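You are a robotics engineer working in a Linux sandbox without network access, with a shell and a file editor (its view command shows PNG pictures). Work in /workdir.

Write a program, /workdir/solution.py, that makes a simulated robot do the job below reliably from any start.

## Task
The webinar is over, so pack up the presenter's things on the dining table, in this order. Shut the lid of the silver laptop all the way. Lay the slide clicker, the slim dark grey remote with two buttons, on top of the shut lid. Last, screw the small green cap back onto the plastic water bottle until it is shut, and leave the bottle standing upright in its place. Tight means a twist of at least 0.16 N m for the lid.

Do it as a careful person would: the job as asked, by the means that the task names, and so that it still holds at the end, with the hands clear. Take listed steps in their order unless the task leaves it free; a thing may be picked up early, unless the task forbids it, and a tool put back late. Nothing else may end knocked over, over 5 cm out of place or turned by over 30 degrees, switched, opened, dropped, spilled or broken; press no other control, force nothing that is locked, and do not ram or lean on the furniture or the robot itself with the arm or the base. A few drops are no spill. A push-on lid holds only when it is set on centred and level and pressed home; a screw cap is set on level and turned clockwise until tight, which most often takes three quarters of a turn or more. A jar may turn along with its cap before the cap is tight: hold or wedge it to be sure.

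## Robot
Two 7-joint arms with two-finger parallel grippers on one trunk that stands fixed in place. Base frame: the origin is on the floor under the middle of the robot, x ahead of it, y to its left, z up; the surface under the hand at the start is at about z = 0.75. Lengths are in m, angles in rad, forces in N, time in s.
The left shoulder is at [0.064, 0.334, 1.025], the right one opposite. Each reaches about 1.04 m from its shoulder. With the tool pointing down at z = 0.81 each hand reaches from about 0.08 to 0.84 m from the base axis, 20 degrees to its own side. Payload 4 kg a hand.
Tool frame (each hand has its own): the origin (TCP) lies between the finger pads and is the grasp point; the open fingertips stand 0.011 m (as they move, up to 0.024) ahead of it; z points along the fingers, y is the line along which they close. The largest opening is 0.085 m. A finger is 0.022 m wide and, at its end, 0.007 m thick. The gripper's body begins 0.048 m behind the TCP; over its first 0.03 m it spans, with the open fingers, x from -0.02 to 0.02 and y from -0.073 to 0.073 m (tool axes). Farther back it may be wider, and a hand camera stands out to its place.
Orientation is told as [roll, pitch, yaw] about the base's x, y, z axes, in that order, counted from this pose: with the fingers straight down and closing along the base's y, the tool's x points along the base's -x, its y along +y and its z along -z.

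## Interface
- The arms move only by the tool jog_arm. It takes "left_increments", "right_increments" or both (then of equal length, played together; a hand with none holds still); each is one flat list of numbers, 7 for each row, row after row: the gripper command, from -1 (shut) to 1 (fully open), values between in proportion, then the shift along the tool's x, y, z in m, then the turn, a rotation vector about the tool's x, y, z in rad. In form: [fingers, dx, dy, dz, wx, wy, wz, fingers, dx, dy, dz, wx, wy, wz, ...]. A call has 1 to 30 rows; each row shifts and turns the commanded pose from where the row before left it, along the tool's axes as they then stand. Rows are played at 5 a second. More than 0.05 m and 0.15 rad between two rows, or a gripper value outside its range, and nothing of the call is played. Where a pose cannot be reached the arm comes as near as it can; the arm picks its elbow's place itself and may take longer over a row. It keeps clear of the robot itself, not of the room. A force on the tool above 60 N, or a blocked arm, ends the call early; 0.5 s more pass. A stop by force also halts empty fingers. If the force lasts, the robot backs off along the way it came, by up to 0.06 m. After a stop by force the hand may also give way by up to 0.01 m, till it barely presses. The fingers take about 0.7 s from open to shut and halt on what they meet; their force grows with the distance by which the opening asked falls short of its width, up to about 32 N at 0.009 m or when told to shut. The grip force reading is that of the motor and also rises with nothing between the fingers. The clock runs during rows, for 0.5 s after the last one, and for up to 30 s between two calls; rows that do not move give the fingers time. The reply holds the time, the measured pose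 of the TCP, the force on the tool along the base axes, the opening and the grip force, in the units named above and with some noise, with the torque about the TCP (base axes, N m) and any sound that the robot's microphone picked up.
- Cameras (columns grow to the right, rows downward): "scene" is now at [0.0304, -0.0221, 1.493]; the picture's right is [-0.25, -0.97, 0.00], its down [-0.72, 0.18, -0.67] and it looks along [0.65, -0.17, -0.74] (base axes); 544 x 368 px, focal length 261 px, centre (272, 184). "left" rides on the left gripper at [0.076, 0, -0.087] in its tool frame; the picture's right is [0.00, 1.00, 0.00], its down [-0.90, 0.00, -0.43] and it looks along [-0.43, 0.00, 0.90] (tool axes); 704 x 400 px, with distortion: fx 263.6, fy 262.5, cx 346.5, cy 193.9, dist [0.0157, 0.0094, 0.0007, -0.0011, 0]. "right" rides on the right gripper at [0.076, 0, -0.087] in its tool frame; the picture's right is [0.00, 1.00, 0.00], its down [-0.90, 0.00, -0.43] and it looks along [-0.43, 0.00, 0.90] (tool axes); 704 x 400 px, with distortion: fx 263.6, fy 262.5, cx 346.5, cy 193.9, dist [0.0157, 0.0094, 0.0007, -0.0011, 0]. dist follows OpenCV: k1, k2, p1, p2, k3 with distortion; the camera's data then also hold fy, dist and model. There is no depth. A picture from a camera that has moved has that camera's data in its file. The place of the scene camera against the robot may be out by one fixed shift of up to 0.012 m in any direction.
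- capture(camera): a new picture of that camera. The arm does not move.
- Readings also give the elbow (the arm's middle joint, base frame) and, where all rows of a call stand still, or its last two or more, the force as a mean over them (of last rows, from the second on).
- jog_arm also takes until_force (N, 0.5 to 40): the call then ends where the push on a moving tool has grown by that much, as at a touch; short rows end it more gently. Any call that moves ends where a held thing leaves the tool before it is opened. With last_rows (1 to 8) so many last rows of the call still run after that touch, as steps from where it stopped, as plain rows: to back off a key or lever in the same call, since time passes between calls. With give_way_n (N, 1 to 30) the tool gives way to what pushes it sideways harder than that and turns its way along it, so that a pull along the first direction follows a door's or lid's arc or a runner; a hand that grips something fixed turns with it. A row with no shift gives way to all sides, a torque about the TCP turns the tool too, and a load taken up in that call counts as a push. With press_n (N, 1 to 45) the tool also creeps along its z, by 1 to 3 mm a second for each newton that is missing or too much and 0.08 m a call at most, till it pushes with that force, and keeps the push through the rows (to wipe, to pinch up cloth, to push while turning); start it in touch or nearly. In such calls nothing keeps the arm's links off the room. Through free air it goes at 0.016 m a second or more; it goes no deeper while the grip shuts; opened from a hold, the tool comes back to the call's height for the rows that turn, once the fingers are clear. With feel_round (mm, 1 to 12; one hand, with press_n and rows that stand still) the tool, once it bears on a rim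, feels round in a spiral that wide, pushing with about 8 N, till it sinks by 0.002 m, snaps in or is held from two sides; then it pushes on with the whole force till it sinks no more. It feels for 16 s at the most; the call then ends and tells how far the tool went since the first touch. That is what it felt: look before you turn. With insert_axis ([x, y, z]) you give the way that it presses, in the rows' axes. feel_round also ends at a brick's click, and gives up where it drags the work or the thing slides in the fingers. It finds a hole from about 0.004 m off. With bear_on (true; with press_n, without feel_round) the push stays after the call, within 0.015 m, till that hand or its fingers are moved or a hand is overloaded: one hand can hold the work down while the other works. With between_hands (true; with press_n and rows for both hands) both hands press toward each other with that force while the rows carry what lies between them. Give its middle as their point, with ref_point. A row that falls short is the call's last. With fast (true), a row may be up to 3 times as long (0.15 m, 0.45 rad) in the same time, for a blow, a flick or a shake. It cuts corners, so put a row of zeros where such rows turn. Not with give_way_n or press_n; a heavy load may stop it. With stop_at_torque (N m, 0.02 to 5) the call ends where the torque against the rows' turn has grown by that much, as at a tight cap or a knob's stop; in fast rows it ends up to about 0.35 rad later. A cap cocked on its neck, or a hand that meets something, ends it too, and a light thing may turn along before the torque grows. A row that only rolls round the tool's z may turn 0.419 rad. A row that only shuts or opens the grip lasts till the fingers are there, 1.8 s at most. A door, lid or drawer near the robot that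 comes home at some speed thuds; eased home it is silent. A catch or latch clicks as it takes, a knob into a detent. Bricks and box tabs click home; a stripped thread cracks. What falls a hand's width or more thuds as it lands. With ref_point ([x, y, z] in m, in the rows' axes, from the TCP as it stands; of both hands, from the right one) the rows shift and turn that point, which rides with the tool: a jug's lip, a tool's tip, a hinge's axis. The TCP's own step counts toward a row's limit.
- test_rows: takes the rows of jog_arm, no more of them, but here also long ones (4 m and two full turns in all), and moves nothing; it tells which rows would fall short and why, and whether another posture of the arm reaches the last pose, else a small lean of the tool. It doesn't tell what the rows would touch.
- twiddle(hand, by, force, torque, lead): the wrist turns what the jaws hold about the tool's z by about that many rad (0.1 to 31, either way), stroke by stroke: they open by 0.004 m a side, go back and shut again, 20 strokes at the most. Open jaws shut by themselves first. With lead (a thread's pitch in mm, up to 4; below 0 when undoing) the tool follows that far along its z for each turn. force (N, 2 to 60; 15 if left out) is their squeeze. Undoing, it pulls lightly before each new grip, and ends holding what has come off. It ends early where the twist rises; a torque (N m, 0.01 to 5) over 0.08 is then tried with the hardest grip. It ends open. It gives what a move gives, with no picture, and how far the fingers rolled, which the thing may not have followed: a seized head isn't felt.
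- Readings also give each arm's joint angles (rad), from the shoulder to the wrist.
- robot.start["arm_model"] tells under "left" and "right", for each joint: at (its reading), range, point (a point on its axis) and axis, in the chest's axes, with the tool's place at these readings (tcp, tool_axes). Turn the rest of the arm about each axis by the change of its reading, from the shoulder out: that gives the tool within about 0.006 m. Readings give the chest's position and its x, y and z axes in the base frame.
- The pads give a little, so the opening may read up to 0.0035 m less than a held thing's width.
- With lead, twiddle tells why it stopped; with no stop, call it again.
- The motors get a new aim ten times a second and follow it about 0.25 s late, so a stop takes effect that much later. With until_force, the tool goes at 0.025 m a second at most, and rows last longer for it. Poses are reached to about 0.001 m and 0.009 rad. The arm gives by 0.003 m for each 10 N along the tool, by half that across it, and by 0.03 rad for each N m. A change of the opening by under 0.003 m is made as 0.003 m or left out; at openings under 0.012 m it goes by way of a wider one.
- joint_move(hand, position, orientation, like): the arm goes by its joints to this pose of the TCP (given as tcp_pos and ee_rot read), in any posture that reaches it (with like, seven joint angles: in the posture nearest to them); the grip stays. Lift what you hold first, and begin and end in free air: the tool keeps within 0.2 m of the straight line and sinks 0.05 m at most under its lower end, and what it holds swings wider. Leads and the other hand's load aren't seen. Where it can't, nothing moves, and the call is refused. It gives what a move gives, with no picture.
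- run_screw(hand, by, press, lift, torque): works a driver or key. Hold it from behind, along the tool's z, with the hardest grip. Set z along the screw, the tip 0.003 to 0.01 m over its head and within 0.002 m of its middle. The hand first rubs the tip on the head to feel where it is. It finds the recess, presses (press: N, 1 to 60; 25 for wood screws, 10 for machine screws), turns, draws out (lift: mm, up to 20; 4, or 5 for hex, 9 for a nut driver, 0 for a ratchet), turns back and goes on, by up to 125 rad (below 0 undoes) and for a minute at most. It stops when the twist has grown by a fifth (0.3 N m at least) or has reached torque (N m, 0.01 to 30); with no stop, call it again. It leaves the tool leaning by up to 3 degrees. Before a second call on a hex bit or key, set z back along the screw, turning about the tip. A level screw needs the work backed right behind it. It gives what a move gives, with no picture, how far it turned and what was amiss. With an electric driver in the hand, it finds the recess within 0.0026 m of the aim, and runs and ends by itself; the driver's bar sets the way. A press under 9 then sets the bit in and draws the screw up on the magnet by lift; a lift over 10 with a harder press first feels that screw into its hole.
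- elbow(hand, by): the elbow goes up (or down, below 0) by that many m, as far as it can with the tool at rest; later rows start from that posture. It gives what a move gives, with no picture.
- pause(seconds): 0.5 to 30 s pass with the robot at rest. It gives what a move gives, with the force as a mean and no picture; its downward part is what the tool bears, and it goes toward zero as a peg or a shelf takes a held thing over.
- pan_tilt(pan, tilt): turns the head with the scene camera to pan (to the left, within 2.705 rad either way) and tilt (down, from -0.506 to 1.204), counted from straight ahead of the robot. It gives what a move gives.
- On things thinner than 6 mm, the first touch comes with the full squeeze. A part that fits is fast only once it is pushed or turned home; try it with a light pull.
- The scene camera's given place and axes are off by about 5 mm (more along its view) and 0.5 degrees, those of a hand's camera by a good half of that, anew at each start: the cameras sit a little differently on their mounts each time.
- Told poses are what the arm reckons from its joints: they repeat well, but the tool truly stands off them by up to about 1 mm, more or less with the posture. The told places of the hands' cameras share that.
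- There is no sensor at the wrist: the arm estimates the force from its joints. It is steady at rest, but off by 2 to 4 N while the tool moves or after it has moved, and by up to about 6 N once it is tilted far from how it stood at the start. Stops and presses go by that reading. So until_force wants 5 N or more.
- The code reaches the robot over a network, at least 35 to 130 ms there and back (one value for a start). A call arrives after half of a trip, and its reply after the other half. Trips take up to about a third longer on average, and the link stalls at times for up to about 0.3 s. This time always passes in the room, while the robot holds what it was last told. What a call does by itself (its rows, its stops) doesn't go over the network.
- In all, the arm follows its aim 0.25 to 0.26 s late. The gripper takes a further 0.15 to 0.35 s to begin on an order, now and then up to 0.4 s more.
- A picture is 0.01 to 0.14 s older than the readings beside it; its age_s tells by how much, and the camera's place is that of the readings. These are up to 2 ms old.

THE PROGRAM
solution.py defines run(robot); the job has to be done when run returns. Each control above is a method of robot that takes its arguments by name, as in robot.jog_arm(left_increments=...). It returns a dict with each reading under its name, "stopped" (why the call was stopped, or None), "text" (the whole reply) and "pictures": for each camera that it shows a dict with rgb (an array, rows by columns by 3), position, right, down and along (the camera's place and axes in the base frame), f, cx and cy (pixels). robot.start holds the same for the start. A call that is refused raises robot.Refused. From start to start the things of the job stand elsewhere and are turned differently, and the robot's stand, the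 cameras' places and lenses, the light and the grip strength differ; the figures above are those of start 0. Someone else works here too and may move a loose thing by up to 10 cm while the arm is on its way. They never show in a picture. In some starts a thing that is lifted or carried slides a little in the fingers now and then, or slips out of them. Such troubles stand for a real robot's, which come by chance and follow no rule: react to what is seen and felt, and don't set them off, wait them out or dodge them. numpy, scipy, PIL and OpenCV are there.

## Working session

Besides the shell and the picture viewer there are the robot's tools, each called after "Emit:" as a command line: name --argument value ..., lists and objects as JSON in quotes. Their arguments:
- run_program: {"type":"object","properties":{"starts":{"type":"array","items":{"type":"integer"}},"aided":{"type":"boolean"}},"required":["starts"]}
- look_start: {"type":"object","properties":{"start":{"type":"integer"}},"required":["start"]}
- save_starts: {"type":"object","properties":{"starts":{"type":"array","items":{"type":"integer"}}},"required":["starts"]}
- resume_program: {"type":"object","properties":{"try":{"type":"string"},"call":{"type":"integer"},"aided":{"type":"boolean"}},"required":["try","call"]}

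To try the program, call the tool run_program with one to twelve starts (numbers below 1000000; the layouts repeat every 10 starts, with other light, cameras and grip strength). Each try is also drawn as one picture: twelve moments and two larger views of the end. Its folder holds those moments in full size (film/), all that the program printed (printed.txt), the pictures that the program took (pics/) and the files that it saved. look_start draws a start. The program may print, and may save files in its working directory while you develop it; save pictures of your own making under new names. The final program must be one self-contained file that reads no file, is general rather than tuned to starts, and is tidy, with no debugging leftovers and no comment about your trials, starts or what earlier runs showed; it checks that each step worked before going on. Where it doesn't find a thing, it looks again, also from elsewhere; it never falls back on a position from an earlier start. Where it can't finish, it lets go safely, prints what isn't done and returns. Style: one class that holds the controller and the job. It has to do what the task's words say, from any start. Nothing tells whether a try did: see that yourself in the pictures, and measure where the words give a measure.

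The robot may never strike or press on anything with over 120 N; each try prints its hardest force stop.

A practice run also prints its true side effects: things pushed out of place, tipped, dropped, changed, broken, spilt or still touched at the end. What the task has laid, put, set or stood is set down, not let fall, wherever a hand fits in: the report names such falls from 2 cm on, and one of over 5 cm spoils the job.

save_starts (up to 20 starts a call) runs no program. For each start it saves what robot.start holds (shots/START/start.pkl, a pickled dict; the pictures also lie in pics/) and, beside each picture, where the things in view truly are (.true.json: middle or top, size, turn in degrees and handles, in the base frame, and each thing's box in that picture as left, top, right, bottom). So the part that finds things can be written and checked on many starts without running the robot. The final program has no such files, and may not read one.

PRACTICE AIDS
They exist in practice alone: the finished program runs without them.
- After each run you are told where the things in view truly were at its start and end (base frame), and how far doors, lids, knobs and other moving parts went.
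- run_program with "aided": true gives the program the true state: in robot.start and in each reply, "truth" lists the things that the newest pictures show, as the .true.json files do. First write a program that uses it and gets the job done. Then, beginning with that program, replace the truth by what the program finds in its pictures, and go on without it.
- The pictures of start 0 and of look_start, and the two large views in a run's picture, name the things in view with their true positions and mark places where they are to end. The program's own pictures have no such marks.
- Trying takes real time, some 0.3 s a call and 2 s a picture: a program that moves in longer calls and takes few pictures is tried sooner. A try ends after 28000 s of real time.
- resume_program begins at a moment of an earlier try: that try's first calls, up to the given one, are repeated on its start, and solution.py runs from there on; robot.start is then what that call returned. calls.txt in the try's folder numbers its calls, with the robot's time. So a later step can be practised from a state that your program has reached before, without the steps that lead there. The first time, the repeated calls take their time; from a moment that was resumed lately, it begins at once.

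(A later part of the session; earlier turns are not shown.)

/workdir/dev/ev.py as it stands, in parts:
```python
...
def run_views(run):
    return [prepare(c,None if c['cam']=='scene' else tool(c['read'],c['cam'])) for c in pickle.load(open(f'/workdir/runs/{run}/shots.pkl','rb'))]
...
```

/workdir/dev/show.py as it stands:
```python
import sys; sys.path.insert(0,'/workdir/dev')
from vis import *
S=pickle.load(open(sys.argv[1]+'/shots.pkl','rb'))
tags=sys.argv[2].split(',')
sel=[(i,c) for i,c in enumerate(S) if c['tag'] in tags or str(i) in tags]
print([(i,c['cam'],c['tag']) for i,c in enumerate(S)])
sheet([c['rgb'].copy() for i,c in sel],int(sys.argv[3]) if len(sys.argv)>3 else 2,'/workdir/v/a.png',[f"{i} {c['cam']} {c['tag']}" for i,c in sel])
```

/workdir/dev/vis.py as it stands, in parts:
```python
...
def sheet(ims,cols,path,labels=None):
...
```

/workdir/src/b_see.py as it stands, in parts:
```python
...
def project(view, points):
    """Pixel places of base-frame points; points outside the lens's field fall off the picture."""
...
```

```bash
cd /workdir && cut -c1-230 runs/009_start0/printed.txt | sed -e 's/slide clicker=/C=/; s/water bottle=/B=/' | head -130
```

```text
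#1 t=0.9 r to_height<survey [0.3202, -0.1979, 1.1955] [0.0, 0.0, 0.0] F [0.1, 0.1, 0.0] Tz 0.0 g 0.0851 0.1 J [0.6, -0.0, 0.1, 1.4, 0.0, 1.8, 2.7]
#2 t=3.1 r travel<go_to [0.4198, -0.2999, 1.1998] [0.002, -0.002, -0.449] F [-1.8, 1.5, -0.2] Tz 0.11 g 0.0851 0.0 J [0.3, 0.1, 0.3, 1.2, -0.0, 1.8, 2.7]
#3 pic3 right survey<_main C=[0.333, -0.296, 0.759],-71.0,0 B=[0.626, -0.427, 0.856],-165.0,0 lid=[0.4, -0.2, 0.756],0.0,0
#4 t=4.0 l to_height<survey [0.3715, 0.0586, 1.2025] [0.0, 0.0, -0.002] F [0.3, 0.0, -0.8] Tz -0.12 g 0.0851 0.0 J [0.7, 0.3, 0.0, 1.0, -0.0, 1.8, 2.4]
#5 t=6.6 l travel<go_to [0.4697, 0.2491, 1.2003] [0.002, -0.002, 0.356] F [-1.1, 3.2, -1.5] Tz -0.08 g 0.0851 0.1 J [0.3, 0.3, 0.2, 1.0, -0.0, 1.8, 2.6]
#6 pic4 left survey<_main C=[0.333, -0.296, 0.759],-71.0,0 B=[0.626, -0.427, 0.856],-165.0,0 lid=[0.4, -0.2, 0.756],0.0,0
      match_bottle  [ 0.628 -0.43 ] 0.755 9.4s
      match_pattern ['open laptop'] [0.6697 0.0962 2.6373] 0.9 1.6s
      match_pattern ['clicker on table', 'buttons'] [ 0.3343 -0.2967  5.0341] 0.89 5.1s
      match_cap  [ 0.4013 -0.1982  0.7565] 0.907 0.0s
#7 t=26.4 l shut_laptop<_main [0.4944, -0.0579, 1.0733] [-0.002, 0.002, 1.068] F [0.5, 2.2, 0.0] Tz -0.16 g 0.0 18.7 J [0.8, 0.7, 0.3, 0.8, -0.2, 1.7, 1.4]
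#8 t=30.4 l shut_laptop<_main [0.4918, -0.0585, 0.9926] [0.0, 0.002, 1.068] F [0.8, 2.2, -0.2] Tz 0.1 g 0.0 18.4 J [0.8, 0.7, 0.2, 1.0, -0.2, 1.4, 1.4]
#9 t=35.6 l shut_laptop<_main [0.6353, 0.2008, 0.8129] [0.002, -0.003, 1.066] F [0.8, 4.0, 1.9] Tz 0.19 g 0.0 18.7 J [0.3, 0.9, 0.2, 1.3, -0.2, 1.0, 2.0]
#10 t=38.6 l touch_down<shut_laptop [0.6348, 0.2008, 0.7965] [0.0, -0.003, 1.066] F [0.1, 3.5, 2.1] Tz 0.17 g 0.0 21.9 J [0.3, 0.9, 0.2, 1.3, -0.2, 1.0, 2.0] stopped in row 12 (left hand): the force on the tool changed by as much 
#11 t=40.0 l to_height<shut_laptop [0.6352, 0.2002, 0.8565] [0.0, -0.003, 1.066] F [2.2, 2.7, -2.6] Tz 0.15 g 0.0 18.7 J [0.3, 0.8, 0.2, 1.2, -0.2, 1.1, 2.0]
#12 t=42.1 l shut_laptop<_main [0.5116, 0.1571, 1.0799] [0.002, -0.003, 0.332] F [0.5, 2.7, -1.9] Tz -0.03 g 0.0849 0.1 J [0.4, 0.4, 0.0, 1.2, -0.0, 1.5, 2.5]
#13 pic5 left shut_laptop<_main C=[0.333, -0.296, 0.759],-71.0,0 B=[0.626, -0.427, 0.856],-165.0,0 lid=[0.4, -0.2, 0.756],0.0,0
      match_pattern ['shut laptop'] [0.6639 0.0932 5.7784] 0.887 0.8s
#14 t=46.3 r travel<go_to [0.3009, -0.5606, 1.1789] [-0.002, -0.002, -1.447] F [-2.5, 1.0, 0.4] Tz 0.12 g 0.0851 0.0 J [-0.1, 0.0, 0.7, 1.4, -0.0, 1.7, 2.5]
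#15 t=49.8 l travel<pick [0.3337, -0.2974, 0.8742] [0.002, -0.005, 1.894] F [0.7, 1.8, 1.2] Tz 0.04 g 0.0559 0.0 J [1.2, 1.1, 0.3, 0.6, -0.3, 1.5, 0.2]
#16 pic6 left still_there<pick C=[0.333, -0.296, 0.759],-71.0,0 B=[0.626, -0.427, 0.856],-165.0,0 lid=[0.4, -0.2, 0.756],0.0,0
      match_pattern ['clicker on table', 'buttons'] [ 0.3322 -0.2967  5.0332] 0.878 1.3s
      match_pattern ['clicker on lid', 'buttons'] [ 0.349  -0.3901  0.0017] 0.468 1.3s
#17 t=54.4 l pick<fetch [0.3316, -0.2964, 0.8032] [0.0, 0.005, 1.89] F [-0.9, -0.2, 0.3] Tz 0.09 g 0.0559 0.0 J [1.3, 1.1, 0.3, 0.7, -0.3, 1.3, 0.2]
#18 pic7 left still_there<pick C=[0.333, -0.296, 0.759],-71.0,0 B=[0.626, -0.427, 0.856],-165.0,0 lid=[0.4, -0.2, 0.756],0.0,0
      match_pattern ['clicker on table', 'buttons'] [ 0.3329 -0.2959  5.0351] 0.832 1.2s
      match_pattern ['clicker on lid', 'buttons'] [ 0.32   -0.3622  4.8051] 0.496 1.2s
#19 t=60.7 l touch_down<pick [0.3318, -0.2966, 0.77] [0.001, 0.007, 1.892] F [-0.7, 0.7, 3.2] Tz 0.14 g 0.0559 0.3 J [1.3, 1.2, 0.3, 0.8, -0.3, 1.2, 0.2] stopped in row 16 (left hand): the force on the tool changed by as much as w
#20 t=61.7 l to_height<pick [0.3322, -0.2968, 0.776] [0.003, 0.009, 1.892] F [-1.1, 1.8, 0.5] Tz 0.04 g 0.0559 0.1 J [1.3, 1.2, 0.3, 0.8, -0.3, 1.2, 0.2]
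#21 pic8 left still_there<pick C=[0.333, -0.296, 0.759],-71.0,0 B=[0.626, -0.427, 0.856],-165.0,0 lid=[0.4, -0.2, 0.756],0.0,0
      match_pattern ['clicker on table', 'buttons'] [ 0.332  -0.2961  5.0099] 0.785 1.3s
      match_pattern ['clicker on lid', 'buttons'] [ 0.3267 -0.3822  4.842 ] 0.437 1.3s
#22 t=65.7 l fingers<grasp [0.3321, -0.2969, 0.7761] [0.001, 0.009, 1.892] F [-1.1, 1.6, 0.6] Tz 0.05 g 0.034 31.8 J [1.3, 1.2, 0.3, 0.8, -0.3, 1.2, 0.2]
#23 t=67.1 l to_height<set_down [0.3329, -0.2971, 0.8219] [0.001, 0.009, 1.892] F [1.3, 1.2, -1.6] Tz 0.06 g 0.034 31.8 J [1.2, 1.1, 0.3, 0.7, -0.3, 1.3, 0.2]
#24 t=72.3 l travel<set_down [0.6637, 0.0929, 0.8213] [0.002, -0.004, 2.632] F [1.0, 2.1, -1.8] Tz -0.01 g 0.034 31.6 J [0.5, 1.0, 0.4, 0.9, -0.4, 1.2, 0.3]
#25 t=75.4 l touch_down<set_down [0.6648, 0.0927, 0.7989] [0.002, 0.005, 2.632] F [1.0, 1.9, -0.4] Tz 0.17 g 0.034 31.2 J [0.5, 1.1, 0.4, 1.0, -0.4, 1.2, 0.3] stopped in row 13 (left hand): the force on the tool changed by as much
#26 t=76.8 l fingers<release [0.6641, 0.0928, 0.7989] [-0.002, -0.002, 2.632] F [1.0, 1.3, -1.1] Tz 0.01 g 0.0559 0.1 J [0.5, 1.1, 0.4, 1.0, -0.4, 1.2, 0.3]
#27 t=78.4 l to_height<set_down [0.6637, 0.0934, 0.8987] [-0.002, -0.002, 2.632] F [2.7, 1.5, -1.9] Tz 0.05 g 0.0559 0.0 J [0.5, 1.0, 0.4, 0.8, -0.3, 1.4, 0.3]
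#28 pic9 left still_there<lay_clicker C=[0.663, 0.093, 0.782],-29.0,0 B=[0.626, -0.427, 0.856],-165.0,0 lid=[0.4, -0.2, 0.756],0.0,0
      match_pattern ['clicker on table', 'buttons'] [ 0.6324 -0.0132  5.7831] 0.34 1.2s
      match_pattern ['clicker on lid', 'buttons'] [0.6634 0.0925 5.7681] 0.833 1.2s
#29 t=84.6 l travel<go_to [0.4197, 0.3591, 1.1497] [-0.004, 0.003, 0.889] F [2.7, 1.6, 0.3] Tz 0.12 g 0.0849 0.1 J [0.1, 0.1, 0.2, 1.4, -0.0, 1.6, 2.4]
#30 t=88.1 r travel<pick [0.4013, -0.1971, 0.8731] [-0.004, -0.003, -1.461] F [-1.3, 1.0, -0.1] Tz -0.02 g 0.0545 0.0 J [0.5, 0.4, 0.1, 2.0, -0.1, 0.7, 1.4]
#31 pic10 right still_there<pick C=[0.663, 0.093, 0.782],-29.0,0 B=[0.626, -0.427, 0.856],-165.0,0 lid=[0.4, -0.2, 0.756],0.0,0
      match_cap  [ 0.4013 -0.2008  0.7565] 0.958 0.0s
      match_cap  [ 0.4005 -0.1919  0.7795] 0.773 0.0s
#32 t=90.0 r pick<fetch [0.4017, -0.2015, 0.7982] [0.005, 0.005, -1.478] F [-0.9, 1.4, -0.3] Tz 0.18 g 0.0545 0.0 J [0.4, 0.5, 0.1, 2.1, -0.1, 0.5, 1.4]
#33 pic11 right still_there<pick C=[0.663, 0.093, 0.782],-29.0,0 B=[0.626, -0.427, 0.856],-165.0,0 lid=[0.4, -0.2, 0.756],0.0,0
      match_cap  [ 0.4012 -0.2007  0.7565] 0.924 0.0s
      match_cap  [ 0.4001 -0.1874  0.7795] 0.634 0.0s
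#34 t=93.5 r touch_down<pick [0.4019, -0.2004, 0.7704] [0.005, 0.005, -1.478] F [-0.3, -0.5, 0.5] Tz 0.03 g 0.0545 0.1 J [0.4, 0.6, 0.1, 2.1, -0.1, 0.4, 1.4] stopped in row 14 (right hand): the force on the tool changed by as much
#35 t=94.3 r to_height<pick [0.4016, -0.2008, 0.7763] [0.007, 0.005, -1.478] F [-0.8, 0.2, -1.2] Tz -0.09 g 0.0545 0.1 J [0.4, 0.6, 0.1, 2.1, -0.1, 0.4, 1.4]
#36 pic12 right still_there<pick C=[0.663, 0.093, 0.782],-29.0,0 B=[0.626, -0.427, 0.856],-165.0,0 lid=[0.4, -0.2, 0.756],0.0,0
      match_cap  [ 0.4012 -0.2013  0.7565] 0.932 0.0s
      match_cap  [ 0.3998 -0.1852  0.7795] 0.579 0.0s
#37 t=96.3 r fingers<grasp [0.4017, -0.2007, 0.7764] [0.007, 0.005, -1.478] F [-0.7, 0.3, -1.3] Tz -0.1 g 0.0313 32.0 J [0.4, 0.6, 0.1, 2.1, -0.1, 0.4, 1.4]
#38 t=97.5 r fingers<release [0.4017, -0.2007, 0.7763] [0.007, 0.005, -1.478] F [-0.8, 0.3, -1.1] Tz -0.1 g 0.0545 0.1 J [0.4, 0.6, 0.1, 2.1, -0.1, 0.4, 1.4]
#39 t=100.5 r take_cap<close_bottle [0.4016, -0.2013, 0.7764] [-0.005, 0.005, -3.047] F [-2.6, 1.7, -1.2] Tz 0.05 g 0.0545 0.1 J [0.7, 0.6, 0.5, 2.1, -0.6, 0.5, 0.4]
#40 t=102.4 r fingers<grasp [0.4021, -0.2013, 0.7765] [-0.005, 0.007, -3.047] F [-2.3, 1.3, -1.2] Tz 0.05 g 0.0313 32.0 J [0.7, 0.6, 0.5, 2.1, -0.6, 0.5, 0.4]
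#41 pic13 right take_cap<close_bottle C=[0.663, 0.093, 0.782],-29.0,0 B=[0.626, -0.427, 0.856],-165.0,0 lid=[0.401, -0.201, 0.757],0.0,0
      match_cap  [ 0.4027 -0.2014  0.757 ] 0.909 0.0s
#42 t=103.9 r to_height<take_cap [0.402, -0.2015, 0.8161] [-0.005, 0.007, -3.047] F [-1.4, 1.8, -0.4] Tz 0.08 g 0.0313 31.5 J [0.8, 0.5, 0.6, 2.1, -0.5, 0.6, 0.3]
#43 t=109.0 r travel<hover_over_neck [0.6286, -0.4292, 1.0202] [0.003, -0.002, 2.384] F [-0.6, 1.4, -1.1] Tz -0.04 g 0.0313 31.9 J [0.2, 0.8, 0.9, 1.0, -0.6, 1.6, -0.3]
#44 pic14 right see_neck<hover_over_neck C=[0.663, 0.093, 0.782],-29.0,0 B=[0.626, -0.427, 0.856],-165.0,0 lid=[0.628, -0.429, 1.0],-49.0,1
      match_cap  [ 0.6286 -0.429   1.0007] 0.914 0.0s
      match_ring  [ 0.6262 -0.4275] 0.347 0.5s
#45 t=115.6 r hover_over_neck<close_bottle [0.6275, -0.4295, 1.0165] [0.002, -0.002, -0.759] F [0.7, 2.0, -0.7] Tz 0.02 g 0.0313 32.2 J [-0.1, 0.7, 0.2, 1.0, -0.1, 1.5, 2.6]
#46 pic15 right see_neck<hover_over_neck C=[0.663, 0.093, 0.782],-29.0,0 B=[0.626, -0.427, 0.856],-165.0,0 lid=[0.628, -0.429, 0.997],131.0,1
      match_cap  [ 0.6294 -0.4309  0.997 ] 0.903 0.0s
Trouble: the cap has slid in the fingers.
#47 t=116.5 r to_height<let_go [0.6279, -0.4292, 1.0237] [0.002, -0.003, -0.759] F [0.1, 1.2, -1.3] Tz -0.05 g 0.0313 32.0 J [-0.1, 0.7, 0.2, 1.0, -0.1, 1.5, 2.6]
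#48 t=121.9 r travel<set_down [0.3991, -0.1996, 0.8228] [0.0, -0.003, -2.768] F [-0.5, 0.6, -1.7] Tz 0.04 g 0.0313 31.6 J [0.8, 0.5, 0.6, 2.1, -0.5, 0.6, 0.5]
#49 t=126.6 r touch_down<set_down [0.3997, -0.1999, 0.7763] [0.0, -0.003, -2.768] F [-2.5, 0.9, -0.6] Tz -0.06 g 0.0313 31.8 J [0.7, 0.6, 0.4, 2.1, -0.6, 0.5, 0.6] stopped in row 20 (right hand): the force on the tool changed by a
#50 t=128.7 r fingers<release [0.3995, -0.201, 0.7765] [0.0, -0.003, -2.768] F [-2.3, 1.6, -0.5] Tz -0.07 g 0.0545 0.1 J [0.7, 0.6, 0.4, 2.1, -0.6, 0.5, 0.6]
#51 t=130.3 r to_height<set_down [0.3992, -0.2006, 0.8766] [0.0, -0.001, -2.768] F [-2.2, 0.1, -0.1] Tz 0.02 g 0.0545 0.1 J [0.8, 0.4, 0.6, 2.0, -0.3, 0.8, 0.4]
#52 t=131.2 r travel<pick [0.3997, -0.2006, 0.8732] [0.0, -0.003, -2.721] F [-1.4, 0.5, -0.2] Tz 0.0 g 0.0545 0.0 J [0.8, 0.4, 0.6, 2.1, -0.3, 0.8, 0.4]
#53 pic16 right still_there<pick C=[0.663, 0.093, 0.782],-29.0,0 B=[0.626, -0.427, 0.856],-165.0,0 lid=[0.399, -0.2, 0.756],16.0,0
      match_cap  [ 0.4    -0.2008  0.7565] 0.976 0.0s
      match_cap  [ 0.4079 -0.1972  0.7795] 0.805 0.0s
#54 t=133.1 r pick<fetch [0.4001, -0.1999, 0.7977] [0.0, -0.003, -2.723] F [-1.4, 1.7, 0.8] Tz 0.09 g 0.0545 0.1 J [0.7, 0.6, 0.5, 2.1, -0.5, 0.6, 0.6]
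#55 pic17 right still_there<pick C=[0.663, 0.093, 0.782],-29.0,0 B=[0.626, -0.427, 0.856],-165.0,0 lid=[0.399, -0.2, 0.756],16.0,0
      match_cap  [ 0.3991 -0.2007  0.7565] 0.972 0.0s
      match_cap  [ 0.4118 -0.195   0.7795] 0.677 0.0s
#56 t=136.5 r touch_down<pick [0.4, -0.1997, 0.7701] [0.0, -0.002, -2.721] F [-2.1, -0.2, 0.7] Tz 0.15 g 0.0545 0.0 J [0.7, 0.6, 0.4, 2.1, -0.6, 0.5, 0.6] stopped in row 13 (right hand): the force on the tool changed by as much as
#57 t=137.3 r to_height<pick [0.3994, -0.2, 0.7762] [0.0, -0.002, -2.723] F [-1.8, 0.6, -1.2] Tz 0.02 g 0.0545 0.0 J [0.7, 0.6, 0.4, 2.1, -0.5, 0.5, 0.6]
#58 pic18 right still_there<pick C=[0.663, 0.093, 0.782],-29.0,0 B=[0.626, -0.427, 0.856],-165.0,0 lid=[0.399, -0.2, 0.756],16.0,0
      match_cap  [ 0.3987 -0.2006  0.7565] 0.974 0.0s
      match_cap  [ 0.4139 -0.1939  0.7795] 0.614 0.0s
#59 t=138.9 r fingers<grasp [0.3998, -0.1998, 0.7767] [0.0, -0.002, -2.721] F [-1.4, 0.9, -1.0] Tz 0.02 g 0.0315 31.8 J [0.7, 0.6, 0.4, 2.1, -0.5, 0.5, 0.6]
#60 t=140.1 r fingers<release [0.3998, -0.1998, 0.7767] [0.0, -0.002, -2.721] F [-1.4, 0.9, -1.3] Tz 0.02 g 0.0545 0.0 J [0.7, 0.6, 0.4, 2.1, -0.5, 0.5, 0.6]
#61 t=143.0 r take_cap<close_bottle [0.4004, -0.2005, 0.7766] [-0.007, -0.002, 1.985] F [-2.1, 0.9, -0.7] Tz -0.06 g 0.0545 0.1 J [0.9, 0.7, 0.8, 2.2, -0.9, 0.7, -0.6]
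#62 t=144.4 r fingers<grasp [0.4003, -0.2005, 0.7765] [-0.007, -0.002, 1.986] F [-2.1, 1.0, -0.7] Tz -0.07 g 0.0313 31.7 J [0.9, 0.7, 0.8, 2.2, -0.9, 0.7, -0.6]
#63 pic19 right take_cap<close_bottle C=[0.663, 0.093, 0.782],-29.0,0 B=[0.626, -0.427, 0.856],-165.0,0 lid=[0.399, -0.199, 0.757],16.0,0
      match_cap  [ 0.4002 -0.199   0.7564] 0.963 0.0s
#64 t=145.9 r to_height<take_cap [0.3998, -0.2002, 0.8166] [-0.007, -0.002, 1.986] F [-1.0, 0.2, -2.4] Tz 0.0 g 0.0313 32.2 J [1.0, 0.6, 0.9, 2.1, -0.8, 0.8, -0.7]
#65 t=150.2 r travel<hover_over_neck [0.6287, -0.4255, 1.0194] [0.005, -0.005, 2.391] F [-2.7, 1.4, -1.1] Tz 0.06 g 0.0313 31.6 J [0.2, 0.8, 0.9, 1.0, -0.6, 1.6, -0.2]
#66 pic20 right see_neck<hover_over_neck C=[0.663, 0.093, 0.782],-29.0,0 B=[0.626, -0.427, 0.856],-165.0,0 lid=[0.628, -0.425, 0.999],39.0,1
      match_cap  [ 0.6276 -0.425   0.9993] 0.92 0.0s
      match_ring  [ 0.626  -0.4278] 0.351 0.5s
#67 t=156.1 r hover_over_neck<close_bottle [0.6265, -0.4279, 1.0192] [0.005, -0.004, -0.756] F [0.3, 3.0, -0.6] Tz 0.14 g 0.0313 32.1 J [-0.1, 0.7, 0.2, 1.0, -0.1, 1.5, 2.6]
#68 pic21 right see_neck<hover_over_neck C=[0.663, 0.093, 0.782],-29.0,0 B=[0.626, -0.427, 0.856],-165.0,0 lid=[0.627, -0.428, 0.999],-142.0,1
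      match_cap  [ 0.6293 -0.4298  0.9991] 0.901 0.0s
Trouble: the cap has slid in the fingers.
#69 t=157.0 r to_height<let_go [0.6265, -0.4274, 1.0237] [0.005, -0.004, -0.749] F [-1.1, 2.6, -1.2] Tz 0.01 g 0.0313 31.8 J [-0.1, 0.7, 0.2, 1.0, -0.1, 1.5, 2.6]
#70 t=161.8 r travel<set_down [0.4001, -0.2002, 0.8218] [0.005, -0.003, -2.777] F [-0.8, 0.9, 0.5] Tz 0.08 g 0.0313 32.0 J [0.8, 0.5, 0.5, 2.1, -0.4, 0.6, 0.5]
#71 t=166.4 r touch_down<set_down [0.4, -0.2003, 0.7763] [0.0, -0.002, -2.777] F [-1.9, 1.1, 0.8] Tz 0.17 g 0.0313 32.0 J [0.7, 0.6, 0.5, 2.1, -0.6, 0.5, 0.6] stopped in row 20 (right hand): the force on the tool changed by as muc
#72 t=167.9 r fingers<release [0.4, -0.2002, 0.7763] [0.0, -0.002, -2.777] F [-1.8, 1.4, -0.2] Tz 0.16 g 0.0545 0.1 J [0.7, 0.6, 0.5, 2.1, -0.6, 0.5, 0.6]
#73 t=169.7 r to_height<set_down [0.3996, -0.1994, 0.8768] [-0.002, 0.0, -2.777] F [-2.6, 2.5, 0.1] Tz -0.02 g 0.0545 0.1 J [0.8, 0.4, 0.6, 2.0, -0.3, 0.8, 0.4]
#74 t=170.5 r travel<pick [0.4003, -0.2009, 0.8726] [0.005, -0.005, -2.721] F [-3.2, 3.1, -0.2] Tz 0.17 g 0.0545 0.1 J [0.8, 0.4, 0.6, 2.0, -0.3, 0.8, 0.4]
#75 pic22 right still_there<pick C=[0.663, 0.093, 0.782],-29.0,0 B=[0.626, -0.427, 0.856],-165.0,0 lid=[0.399, -0.2, 0.756],103.0,0
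      match_cap  [ 0.3995 -0.2014  0.7565] 0.972 0.0s
      match_cap  [ 0.4076 -0.1978  0.7795] 0.8 0.0s
#76 t=172.5 r pick<fetch [0.3993, -0.2013, 0.7981] [-0.002, -0.004, -2.723] F [-1.7, 3.3, 0.5] Tz 0.17 g 0.0545 0.0 J [0.7, 0.6, 0.5, 2.1, -0.5, 0.6, 0.6]
#77 pic23 right still_there<pick C=[0.663, 0.093, 0.782],-29.0,0 B=[0.626, -0.427, 0.856],-165.0,0 lid=[0.399, -0.2, 0.756],103.0,0
      match_cap  [ 0.399  -0.2017  0.7565] 0.973 0.0s
      match_cap  [ 0.4115 -0.1962  0.7795] 0.683 0.0s
#78 t=175.8 r touch_down<pick [0.4002, -0.2008, 0.7702] [-0.002, -0.002, -2.723] F [-3.3, 1.5, 1.6] Tz 0.12 g 0.0545 0.1 J [0.7, 0.6, 0.4, 2.1, -0.6, 0.5, 0.6] stopped in row 13 (right hand): the force on the tool changed by as mu
#79 t=176.6 r to_height<pick [0.4, -0.2014, 0.7764] [-0.002, -0.002, -2.723] F [-2.0, 0.4, -0.7] Tz 0.0 g 0.0545 0.1 J [0.7, 0.6, 0.4, 2.1, -0.6, 0.5, 0.6]
#80 pic24 right still_there<pick C=[0.663, 0.093, 0.782],-29.0,0 B=[0.626, -0.427, 0.856],-165.0,0 lid=[0.399, -0.2, 0.756],103.0,0
      match_cap  [ 0.3983 -0.2015  0.7565] 0.971 0.0s
      match_cap  [ 0.4136 -0.1949  0.7795] 0.62 0.0s
#81 t=178.6 r fingers<grasp [0.4, -0.2013, 0.7763] [-0.002, -0.002, -2.723] F [-2.1, 0.3, -0.6] Tz 0.01 g 0.0313 31.2 J [0.7, 0.6, 0.4, 2.1, -0.6, 0.5, 0.6]
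#82 t=179.8 r fingers<release [0.4, -0.2013, 0.7763] [-0.002, -0.002, -2.723] F [-2.0, 0.3, -0.6] Tz 0.0 g 0.0545 0.1 J [0.7, 0.6, 0.4, 2.1, -0.6, 0.5, 0.6]
#83 t=182.8 r take_cap<close_bottle [0.3995, -0.201, 0.7763] [-0.003, -0.002, 1.99] F [-1.7, 2.3, -0.6] Tz 0.06 g 0.0545 0.0 J [0.9, 0.7, 0.8, 2.2, -0.9, 0.7, -0.6]
#84 t=184.5 r fingers<grasp [0.3993, -0.201, 0.7763] [-0.003, 0.0, 1.99] F [-1.7, 2.3, -0.5] Tz 0.06 g 0.0315 32.4 J [0.9, 0.7, 0.8, 2.2, -0.9, 0.7, -0.6]
#85 pic25 right take_cap<close_bottle C=[0.663, 0.093, 0.782],-29.0,0 B=[0.626, -0.427, 0.856],-165.0,0 lid=[0.399, -0.201, 0.757],103.0,0
      match_cap  [ 0.3999 -0.2012  0.7567] 0.965 0.0s
#86 t=186.0 r to_height<take_cap [0.3997, -0.2015, 0.8162] [-0.002, 0.0, 1.99] F [-0.9, 1.4, 0.5] Tz 0.06 g 0.0315 31.8 J [1.0, 0.7, 1.0, 2.1, -0.8, 0.8, -0.7]
#87 t=190.3 r travel<hover_over_neck [0.6273, -0.4271, 1.0186] [0.002, 0.0, 2.389] F [-0.7, 1.8, -0.2] Tz -0.04 g 0.0315 31.2 J [0.2, 0.8, 0.9, 1.0, -0.6, 1.6, -0.2]
#88 pic26 right see_neck<hover_over_neck C=[0.663, 0.093, 0.782],-29.0,0 B=[0.626, -0.427, 0.856],-165.0,0 lid=[0.628, -0.427, 0.999],126.0,0
```

View /workdir/runs/009_start0/film.png

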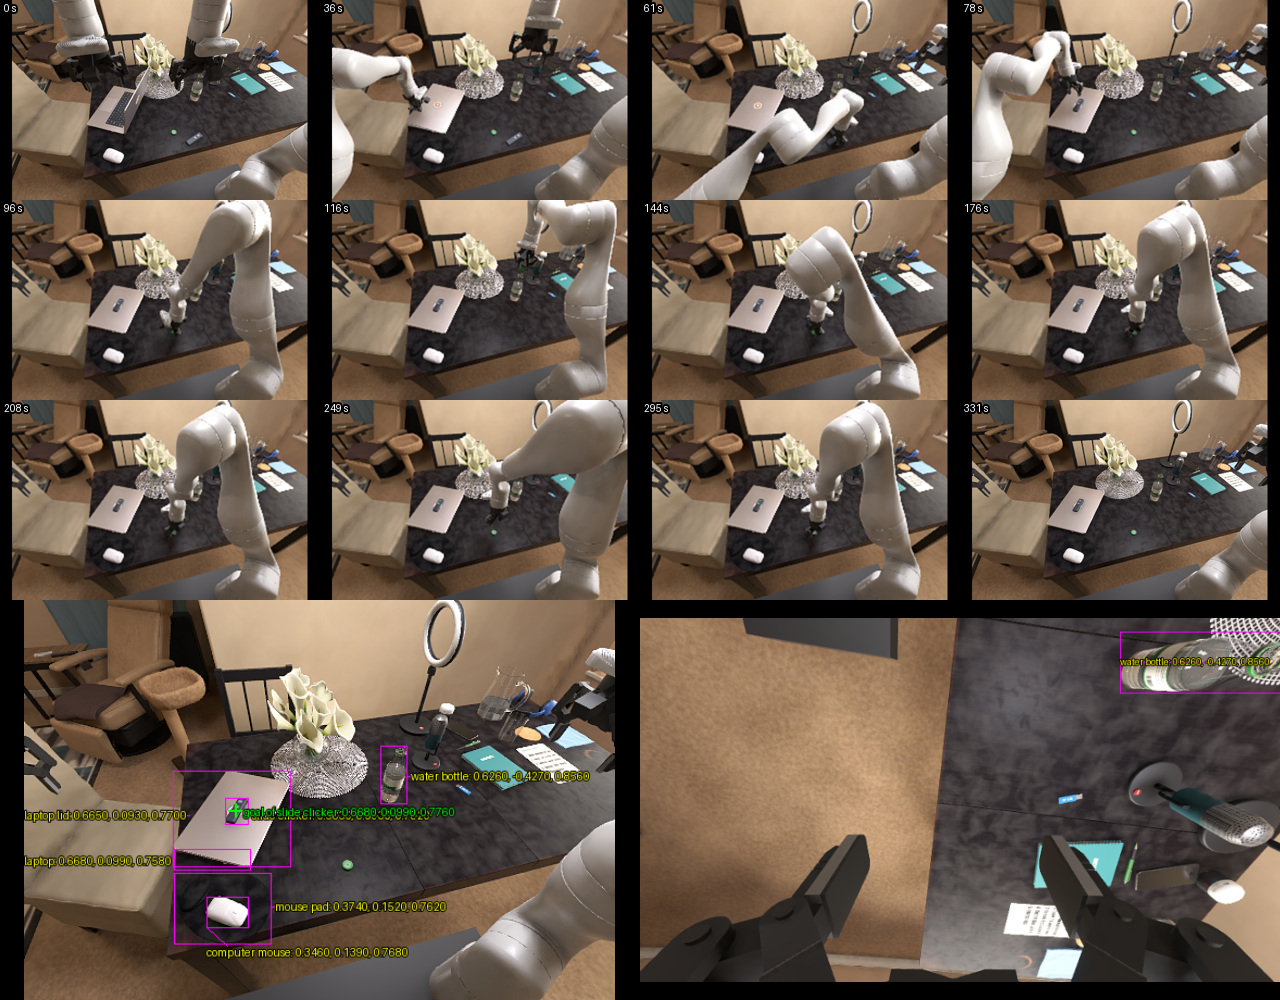

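```bash
cd /workdir && python3 dev/show.py runs/009_start0 12,13,14,15 2 >/dev/null; cp v/a.png v/b.png; python3 dev/show.py runs/009_start3 6,7,78,79 2 > /dev/null; cut -c1-200 runs/009_start3/printed.txt | sed -e 's/slide clicker=/C=/; s/water bottle=/B=/' | head -64
```

```text
#1 t=1.4 r to_height<survey [0.4178, -0.1922, 1.1502] [0.0, 0.0, 0.0] F [1.2, 0.6, -1.3] Tz -0.03 g 0.0851 0.0 J [-0.3, 0.3, -0.9, 1.3, 0.2, 1.7, 2.6]
#2 t=3.0 r travel<go_to [0.4197, -0.3003, 1.2007] [0.0, 0.002, -0.45] F [-1.0, 0.4, -0.4] Tz -0.12 g 0.0851 0.2 J [-0.5, 0.2, -0.7, 1.2, 0.1, 1.8, 2.5]
#3 pic3 right survey<_main C=[0.545, -0.113, 0.759],-72.0,0 B=[0.658, -0.116, 0.856],135.0,0 lid=[0.45, -0.15, 0.756],0.0,0
#4 t=3.9 l to_height<survey [0.3533, 0.1303, 1.1736] [0.0, 0.0, 0.002] F [0.0, 0.3, -0.2] Tz 0.03 g 0.0851 0.0 J [0.5, 0.1, -0.1, 1.3, 0.0, 1.7, 2.5]
#5 t=6.2 l travel<go_to [0.4701, 0.25, 1.2002] [-0.003, 0.004, 0.358] F [-1.4, -0.6, -0.3] Tz -0.18 g 0.0851 0.0 J [0.3, 0.3, 0.1, 1.0, -0.0, 1.8, 2.6]
#6 pic4 left survey<_main C=[0.545, -0.113, 0.759],-72.0,0 B=[0.658, -0.116, 0.856],135.0,0 lid=[0.45, -0.15, 0.756],0.0,0
      match_bottle  [ 0.658 -0.115] 0.392 9.4s
      match_pattern ['open laptop'] [0.7212 0.1486 2.6329] 0.907 1.6s
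      match_pattern ['clicker on table', 'buttons'] [ 0.5439 -0.1143  5.0467] 0.898 5.1s
      match_cap  [ 0.4476 -0.1502  0.7565] 0.886 0.0s
#7 t=25.6 l shut_laptop<_main [0.5439, -0.0049, 1.0718] [-0.002, -0.001, 1.061] F [0.0, -1.5, 0.5] Tz -0.06 g 0.0 30.8 J [0.7, 0.7, 0.2, 0.7, -0.1, 1.7, 1.5]
#8 t=29.4 l shut_laptop<_main [0.544, -0.0049, 0.9934] [-0.002, -0.001, 1.059] F [-0.2, -1.9, 1.1] Tz -0.01 g 0.0 30.3 J [0.7, 0.7, 0.2, 1.0, -0.1, 1.4, 1.6]
#9 t=34.5 l shut_laptop<_main [0.6872, 0.2547, 0.8127] [0.001, -0.005, 1.065] F [-0.4, -0.4, 2.5] Tz -0.09 g 0.0 32.0 J [0.2, 1.0, 0.2, 1.1, -0.2, 1.1, 2.1]
#10 t=37.7 l touch_down<shut_laptop [0.6862, 0.2547, 0.7962] [0.003, -0.005, 1.065] F [-0.2, 0.8, 1.6] Tz 0.07 g 0.0 32.7 J [0.2, 1.0, 0.2, 1.1, -0.2, 1.1, 2.1] stopped in row 13 (left hand): the forc
#11 t=39.1 l to_height<shut_laptop [0.6871, 0.2544, 0.8563] [0.001, -0.005, 1.065] F [-0.6, -0.4, -0.5] Tz -0.05 g 0.0 30.7 J [0.2, 0.9, 0.2, 1.0, -0.1, 1.2, 2.0]
#12 t=41.2 l shut_laptop<_main [0.5576, 0.1946, 1.08] [0.0, 0.004, 0.431] F [-1.4, 0.3, 1.2] Tz -0.1 g 0.0851 0.0 J [0.3, 0.5, 0.0, 1.1, -0.0, 1.6, 2.5]
#13 pic5 left shut_laptop<_main C=[0.545, -0.113, 0.759],-72.0,0 B=[0.658, -0.116, 0.856],135.0,0 lid=[0.45, -0.15, 0.756],0.0,0
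      match_pattern ['shut laptop'] [0.7157 0.1452 2.6374] 0.894 0.9s
#14 t=44.9 r travel<go_to [0.2996, -0.5602, 1.1795] [0.004, 0.002, -1.447] F [0.1, -1.0, 0.6] Tz -0.1 g 0.0851 0.1 J [-1.0, 0.1, -0.2, 1.4, 0.0, 1.7, 2.5]
#15 t=48.5 l travel<pick [0.5445, -0.1148, 0.8715] [0.002, -0.004, 1.907] F [-0.2, -1.6, 0.9] Tz -0.16 g 0.0563 0.1 J [0.8, 1.0, 0.3, 0.8, -0.3, 1.4, 0.6]
#16 pic6 left still_there<pick C=[0.545, -0.113, 0.759],-72.0,0 B=[0.658, -0.116, 0.856],135.0,0 lid=[0.45, -0.15, 0.756],0.0,0
      match_pattern ['clicker on table', 'buttons'] [ 0.5436 -0.1137  5.0321] 0.873 1.3s
      match_pattern ['clicker on lid', 'buttons'] [ 0.5435 -0.0587  0.4832] 0.481 1.3s
#17 t=52.9 l pick<fetch [0.5435, -0.1129, 0.8033] [-0.003, 0.002, 1.892] F [0.8, -0.6, 1.5] Tz -0.13 g 0.0563 0.0 J [0.9, 1.1, 0.3, 0.9, -0.3, 1.2, 0.6]
#18 pic7 left still_there<pick C=[0.545, -0.113, 0.759],-72.0,0 B=[0.658, -0.116, 0.856],135.0,0 lid=[0.45, -0.15, 0.756],0.0,0
      match_pattern ['clicker on table', 'buttons'] [ 0.5438 -0.1136  5.0323] 0.852 1.3s
      match_pattern ['clicker on lid', 'buttons'] [ 0.4998 -0.1832  3.4829] 0.476 1.3s
#19 t=59.6 l touch_down<pick [0.543, -0.113, 0.7695] [-0.002, 0.002, 1.89] F [0.0, 1.0, 1.7] Tz -0.08 g 0.0563 0.5 J [0.9, 1.1, 0.3, 0.9, -0.3, 1.1, 0.7] stopped in row 17 (left hand): the force on th
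#20 t=60.4 l to_height<pick [0.5432, -0.1129, 0.7759] [-0.003, 0.002, 1.892] F [-1.0, -0.3, 0.2] Tz -0.13 g 0.0563 0.1 J [0.9, 1.1, 0.3, 0.9, -0.3, 1.1, 0.7]
#21 pic8 left still_there<pick C=[0.545, -0.113, 0.759],-72.0,0 B=[0.658, -0.116, 0.856],135.0,0 lid=[0.45, -0.15, 0.756],0.0,0
      match_pattern ['clicker on table', 'buttons'] [ 0.5438 -0.1137  5.015 ] 0.814 1.4s
      match_pattern ['clicker on lid', 'buttons'] [ 0.5062 -0.1817  3.7483] 0.456 1.4s
#22 t=65.2 l fingers<grasp [0.5433, -0.1131, 0.776] [-0.003, 0.003, 1.892] F [-1.2, -0.3, 0.8] Tz -0.12 g 0.0339 40.8 J [0.9, 1.1, 0.3, 0.9, -0.3, 1.1, 0.7]
#23 t=66.5 l to_height<set_down [0.543, -0.1131, 0.8218] [-0.003, 0.002, 1.892] F [-1.4, 0.5, -0.8] Tz 0.03 g 0.0339 41.3 J [0.9, 1.0, 0.3, 0.9, -0.3, 1.2, 0.6]
#24 t=70.5 l travel<set_down [0.716, 0.1451, 0.8216] [-0.004, -0.002, 2.637] F [-2.0, -0.4, -0.1] Tz -0.17 g 0.0339 41.2 J [0.4, 1.1, 0.5, 0.7, -0.4, 1.4, 0.4]
#25 t=73.6 l touch_down<set_down [0.7168, 0.1447, 0.7986] [-0.004, 0.0, 2.636] F [-1.8, -0.1, 0.6] Tz -0.07 g 0.0339 41.4 J [0.4, 1.2, 0.4, 0.7, -0.4, 1.3, 0.4] stopped in row 13 (left hand): the forc
#26 t=74.8 l fingers<release [0.7159, 0.1453, 0.7987] [-0.004, 0.0, 2.636] F [-1.5, -0.7, 0.7] Tz -0.17 g 0.056 0.0 J [0.4, 1.1, 0.4, 0.8, -0.4, 1.3, 0.4]
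#27 t=76.6 l to_height<set_down [0.7165, 0.1462, 0.8978] [0.002, -0.004, 2.636] F [-1.0, -1.4, 0.0] Tz -0.17 g 0.056 0.1 J [0.4, 1.1, 0.4, 0.6, -0.4, 1.5, 0.4]
#28 pic9 left still_there<lay_clicker C=[0.716, 0.144, 0.782],-29.0,0 B=[0.658, -0.116, 0.856],135.0,0 lid=[0.45, -0.15, 0.756],0.0,0
      match_pattern ['clicker on table', 'buttons'] [0.5971 0.0185 2.576 ] 0.352 1.2s
      match_pattern ['clicker on lid', 'buttons'] [0.7151 0.1428 5.7752] 0.845 1.3s
#29 t=82.9 l travel<go_to [0.4192, 0.3596, 1.1499] [-0.007, -0.002, 0.88] F [0.6, -0.1, -0.1] Tz 0.03 g 0.0851 0.0 J [0.1, 0.1, 0.2, 1.4, -0.0, 1.6, 2.4]
#30 t=87.2 r travel<pick [0.4474, -0.1511, 0.8738] [0.003, 0.0, -1.403] F [-0.2, 0.8, -1.5] Tz -0.11 g 0.0543 0.0 J [0.0, 0.6, -0.6, 1.8, 0.4, 0.9, 0.9]
#31 pic10 right still_there<pick C=[0.716, 0.144, 0.782],-29.0,0 B=[0.658, -0.116, 0.856],135.0,0 lid=[0.45, -0.15, 0.756],0.0,0
      match_cap  [ 0.45   -0.146   0.7565] 0.661 0.0s
      match_cap  [ 0.4483 -0.1381  0.7795] 0.524 0.0s
#32 t=90.5 r travel<go_to [0.4223, -0.2988, 1.1999] [0.002, 0.001, -0.447] F [0.1, 0.7, -1.4] Tz -0.09 g 0.0543 0.1 J [-0.6, 0.2, -0.9, 1.2, 0.2, 1.8, 2.4]
#33 pic11 right search<pick C=[0.716, 0.144, 0.782],-29.0,0 B=[0.658, -0.116, 0.856],135.0,0 lid=[0.45, -0.15, 0.756],0.0,0
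      match_cap  [ 0.448  -0.1498  0.7565] 0.893 0.0s
      match_cap  [ 0.444  -0.1548  0.7795] 0.824 0.0s
#34 t=93.5 r travel<pick [0.4466, -0.1507, 0.872] [-0.004, -0.002, -0.4] F [0.4, -0.1, -1.2] Tz -0.08 g 0.0543 0.0 J [-0.1, 0.6, -0.7, 1.8, 0.5, 0.9, 1.8]
#35 pic12 right still_there<pick C=[0.716, 0.144, 0.782],-29.0,0 B=[0.658, -0.116, 0.856],135.0,0 lid=[0.45, -0.15, 0.756],0.0,0
      match_cap  [ 0.448  -0.1486  0.7565] 0.624 0.0s
      match_cap  [ 0.4399 -0.1454  0.7795] 0.502 0.0s
#36 t=96.3 r travel<go_to [0.4214, -0.3008, 1.2] [0.0, 0.004, -0.445] F [-1.0, 0.0, -2.0] Tz -0.08 g 0.0543 0.1 J [-0.6, 0.2, -0.9, 1.2, 0.2, 1.8, 2.4]
#37 pic13 right search<pick C=[0.716, 0.144, 0.782],-29.0,0 B=[0.658, -0.116, 0.856],135.0,0 lid=[0.45, -0.15, 0.756],0.0,0
      match_cap  [ 0.4479 -0.1497  0.7565] 0.88 0.0s
      match_cap  [ 0.4438 -0.1548  0.7795] 0.802 0.0s
#38 t=99.8 r travel<pick [0.4486, -0.1512, 0.8732] [-0.002, -0.003, -0.398] F [-1.2, -0.2, -0.5] Tz -0.08 g 0.0543 0.1 J [-0.1, 0.6, -0.7, 1.8, 0.5, 0.9, 1.8]
#39 pic14 right still_there<pick C=[0.716, 0.144, 0.782],-29.0,0 B=[0.658, -0.116, 0.856],135.0,0 lid=[0.45, -0.15, 0.756],0.0,0
      match_cap  [ 0.448  -0.1485  0.7565] 0.632 0.0s
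      match_cap  [ 0.4402 -0.1454  0.7795] 0.503 0.0s
#40 t=102.8 r travel<go_to [0.4204, -0.3002, 1.2004] [0.002, 0.0, -0.45] F [-1.0, -0.9, -1.3] Tz -0.12 g 0.0543 0.0 J [-0.6, 0.2, -0.9, 1.2, 0.2, 1.8, 2.4]
#41 pic15 right search<pick C=[0.716, 0.144, 0.782],-29.0,0 B=[0.658, -0.116, 0.856],135.0,0 lid=[0.45, -0.15, 0.756],0.0,0
```

View /workdir/v/b.png

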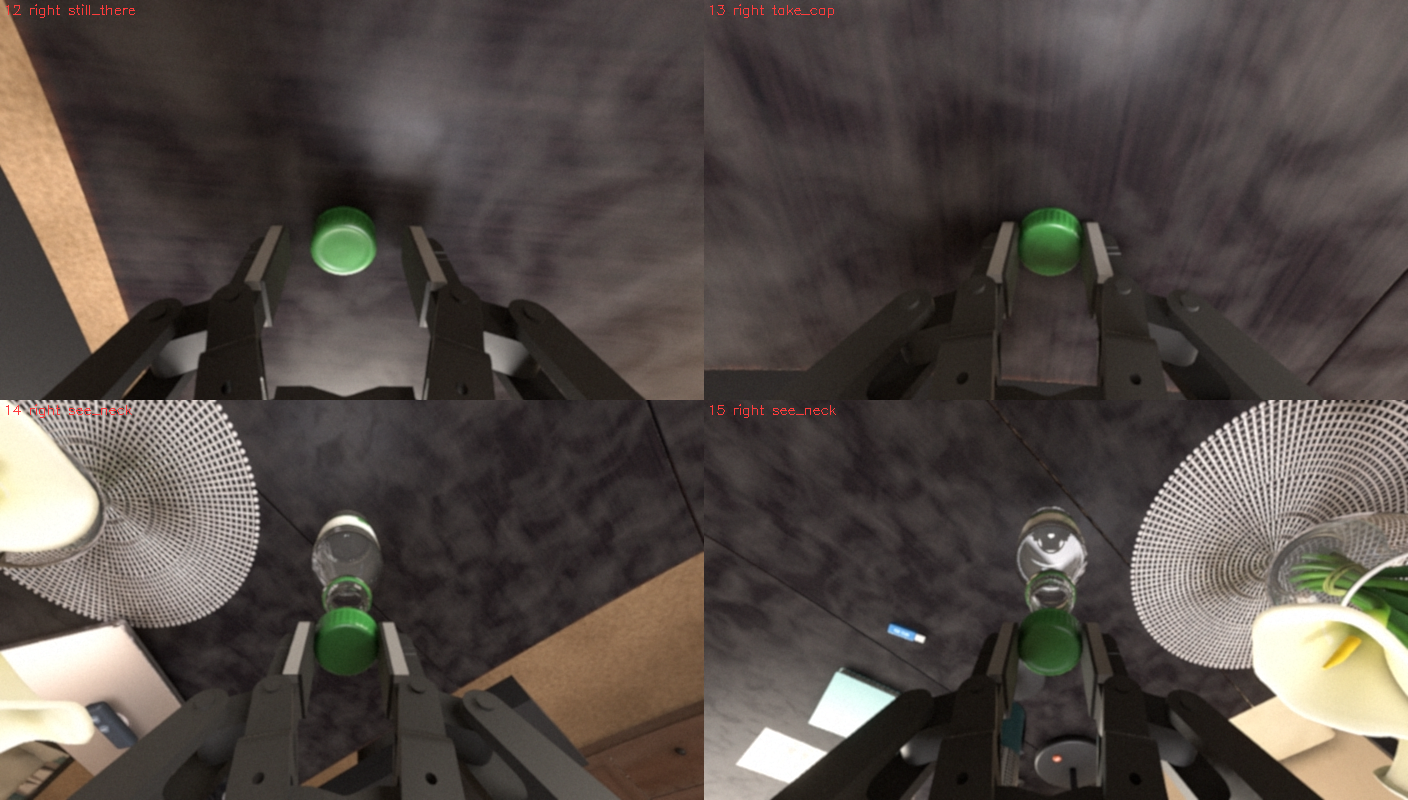

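View /workdir/v/a.png

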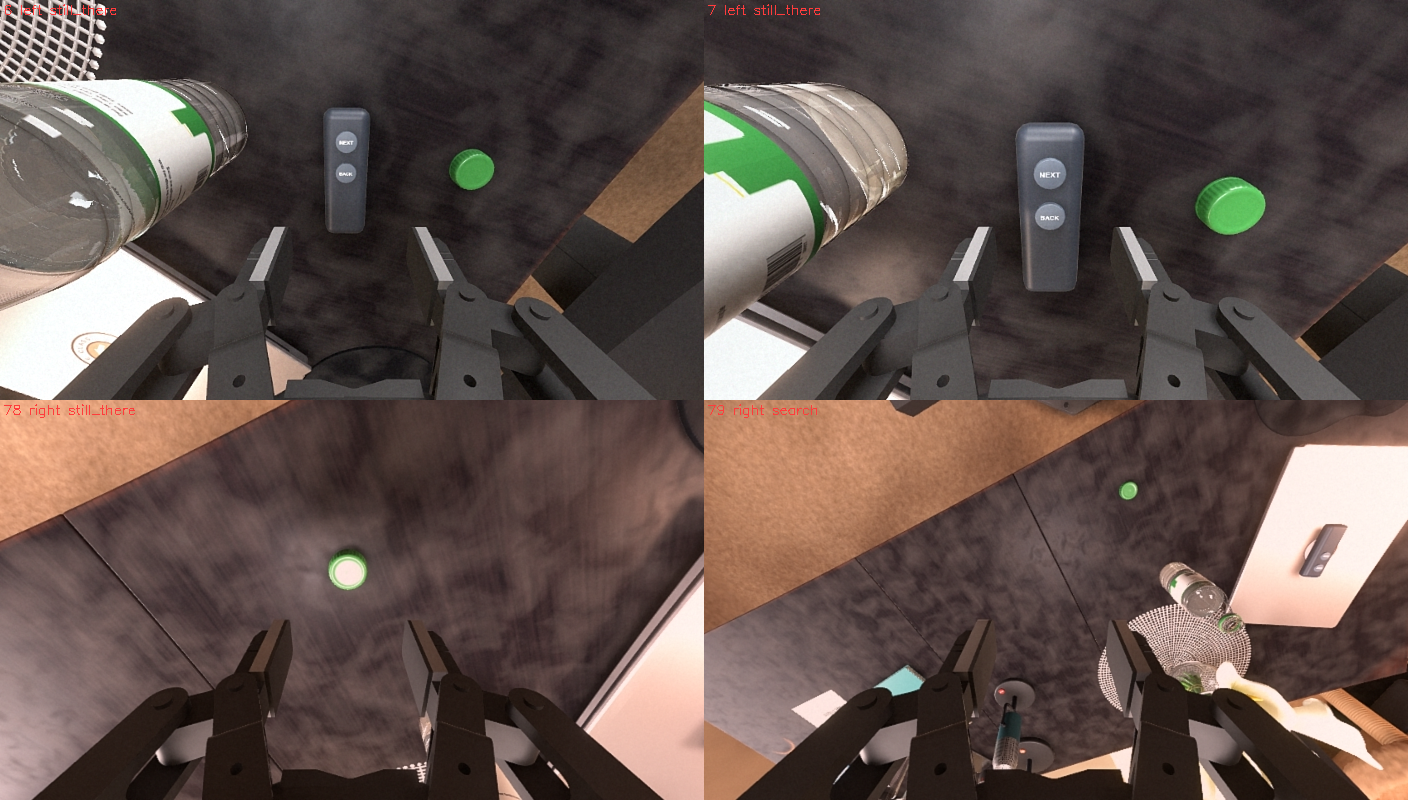

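```bash
cd /workdir && cat > dev/t4.py <<'E'
import sys; sys.path.insert(0,'/workdir/dev')
from ev import *
ims=[]
for run,ids in (('009_start0',(10,12,14,15)),('009_start3',(3,4,10,12))):
    V=run_views(run)
    for i in ids:
        v=V[i]; c=np.array(v['truth']['lid']['centre']); p=project(v,c).astype(int)
        rgb=v['rgb'].astype(np.float32)
        r,g,b=np.log(cv2.GaussianBlur(rgb,(0,0),0.6)+25).transpose(2,0,1)
        G=g-(r+b)/2
        sl=(slice(max(p[1]-50,0),p[1]+50),slice(p[0]-50,p[0]+50))
        ims.append(cv2.resize(v['rgb'][sl],None,fx=3,fy=3,interpolation=cv2.INTER_NEAREST))
        ims.append(cv2.resize(np.clip((G[sl]+0.2)*400,0,255).astype(np.uint8),None,fx=3,fy=3,interpolation=cv2.INTER_NEAREST))
        print(run,i,np.median(G[sl]),np.percentile(G,[5,50,95]),G[sl].max())
sheet(ims,4,'/workdir/v/a.png')
E
python3 dev/t4.py
```

```text
009_start0 10 -0.032531023 [-0.0662 -0.0255  0.016 ] 0.54755306
009_start0 12 -0.015438557 [-0.0674 -0.033   0.0178] 0.57094073
009_start0 14 0.028369188 [-0.0662 -0.0175  0.0357] 0.65493536
009_start0 15 0.029950619 [-0.0612 -0.0171  0.0934] 0.4983797
009_start3 3 -0.08778286 [-0.1058 -0.066  -0.0168] 0.43707895
009_start3 4 -0.044339895 [-0.0565 -0.0011  0.042 ] 0.5072293
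009_start3 10 -0.073348045 [-0.1098 -0.0678 -0.0265] 0.5632138
009_start3 12 -0.070730925 [-0.1086 -0.0762 -0.036 ] 0.538332
```

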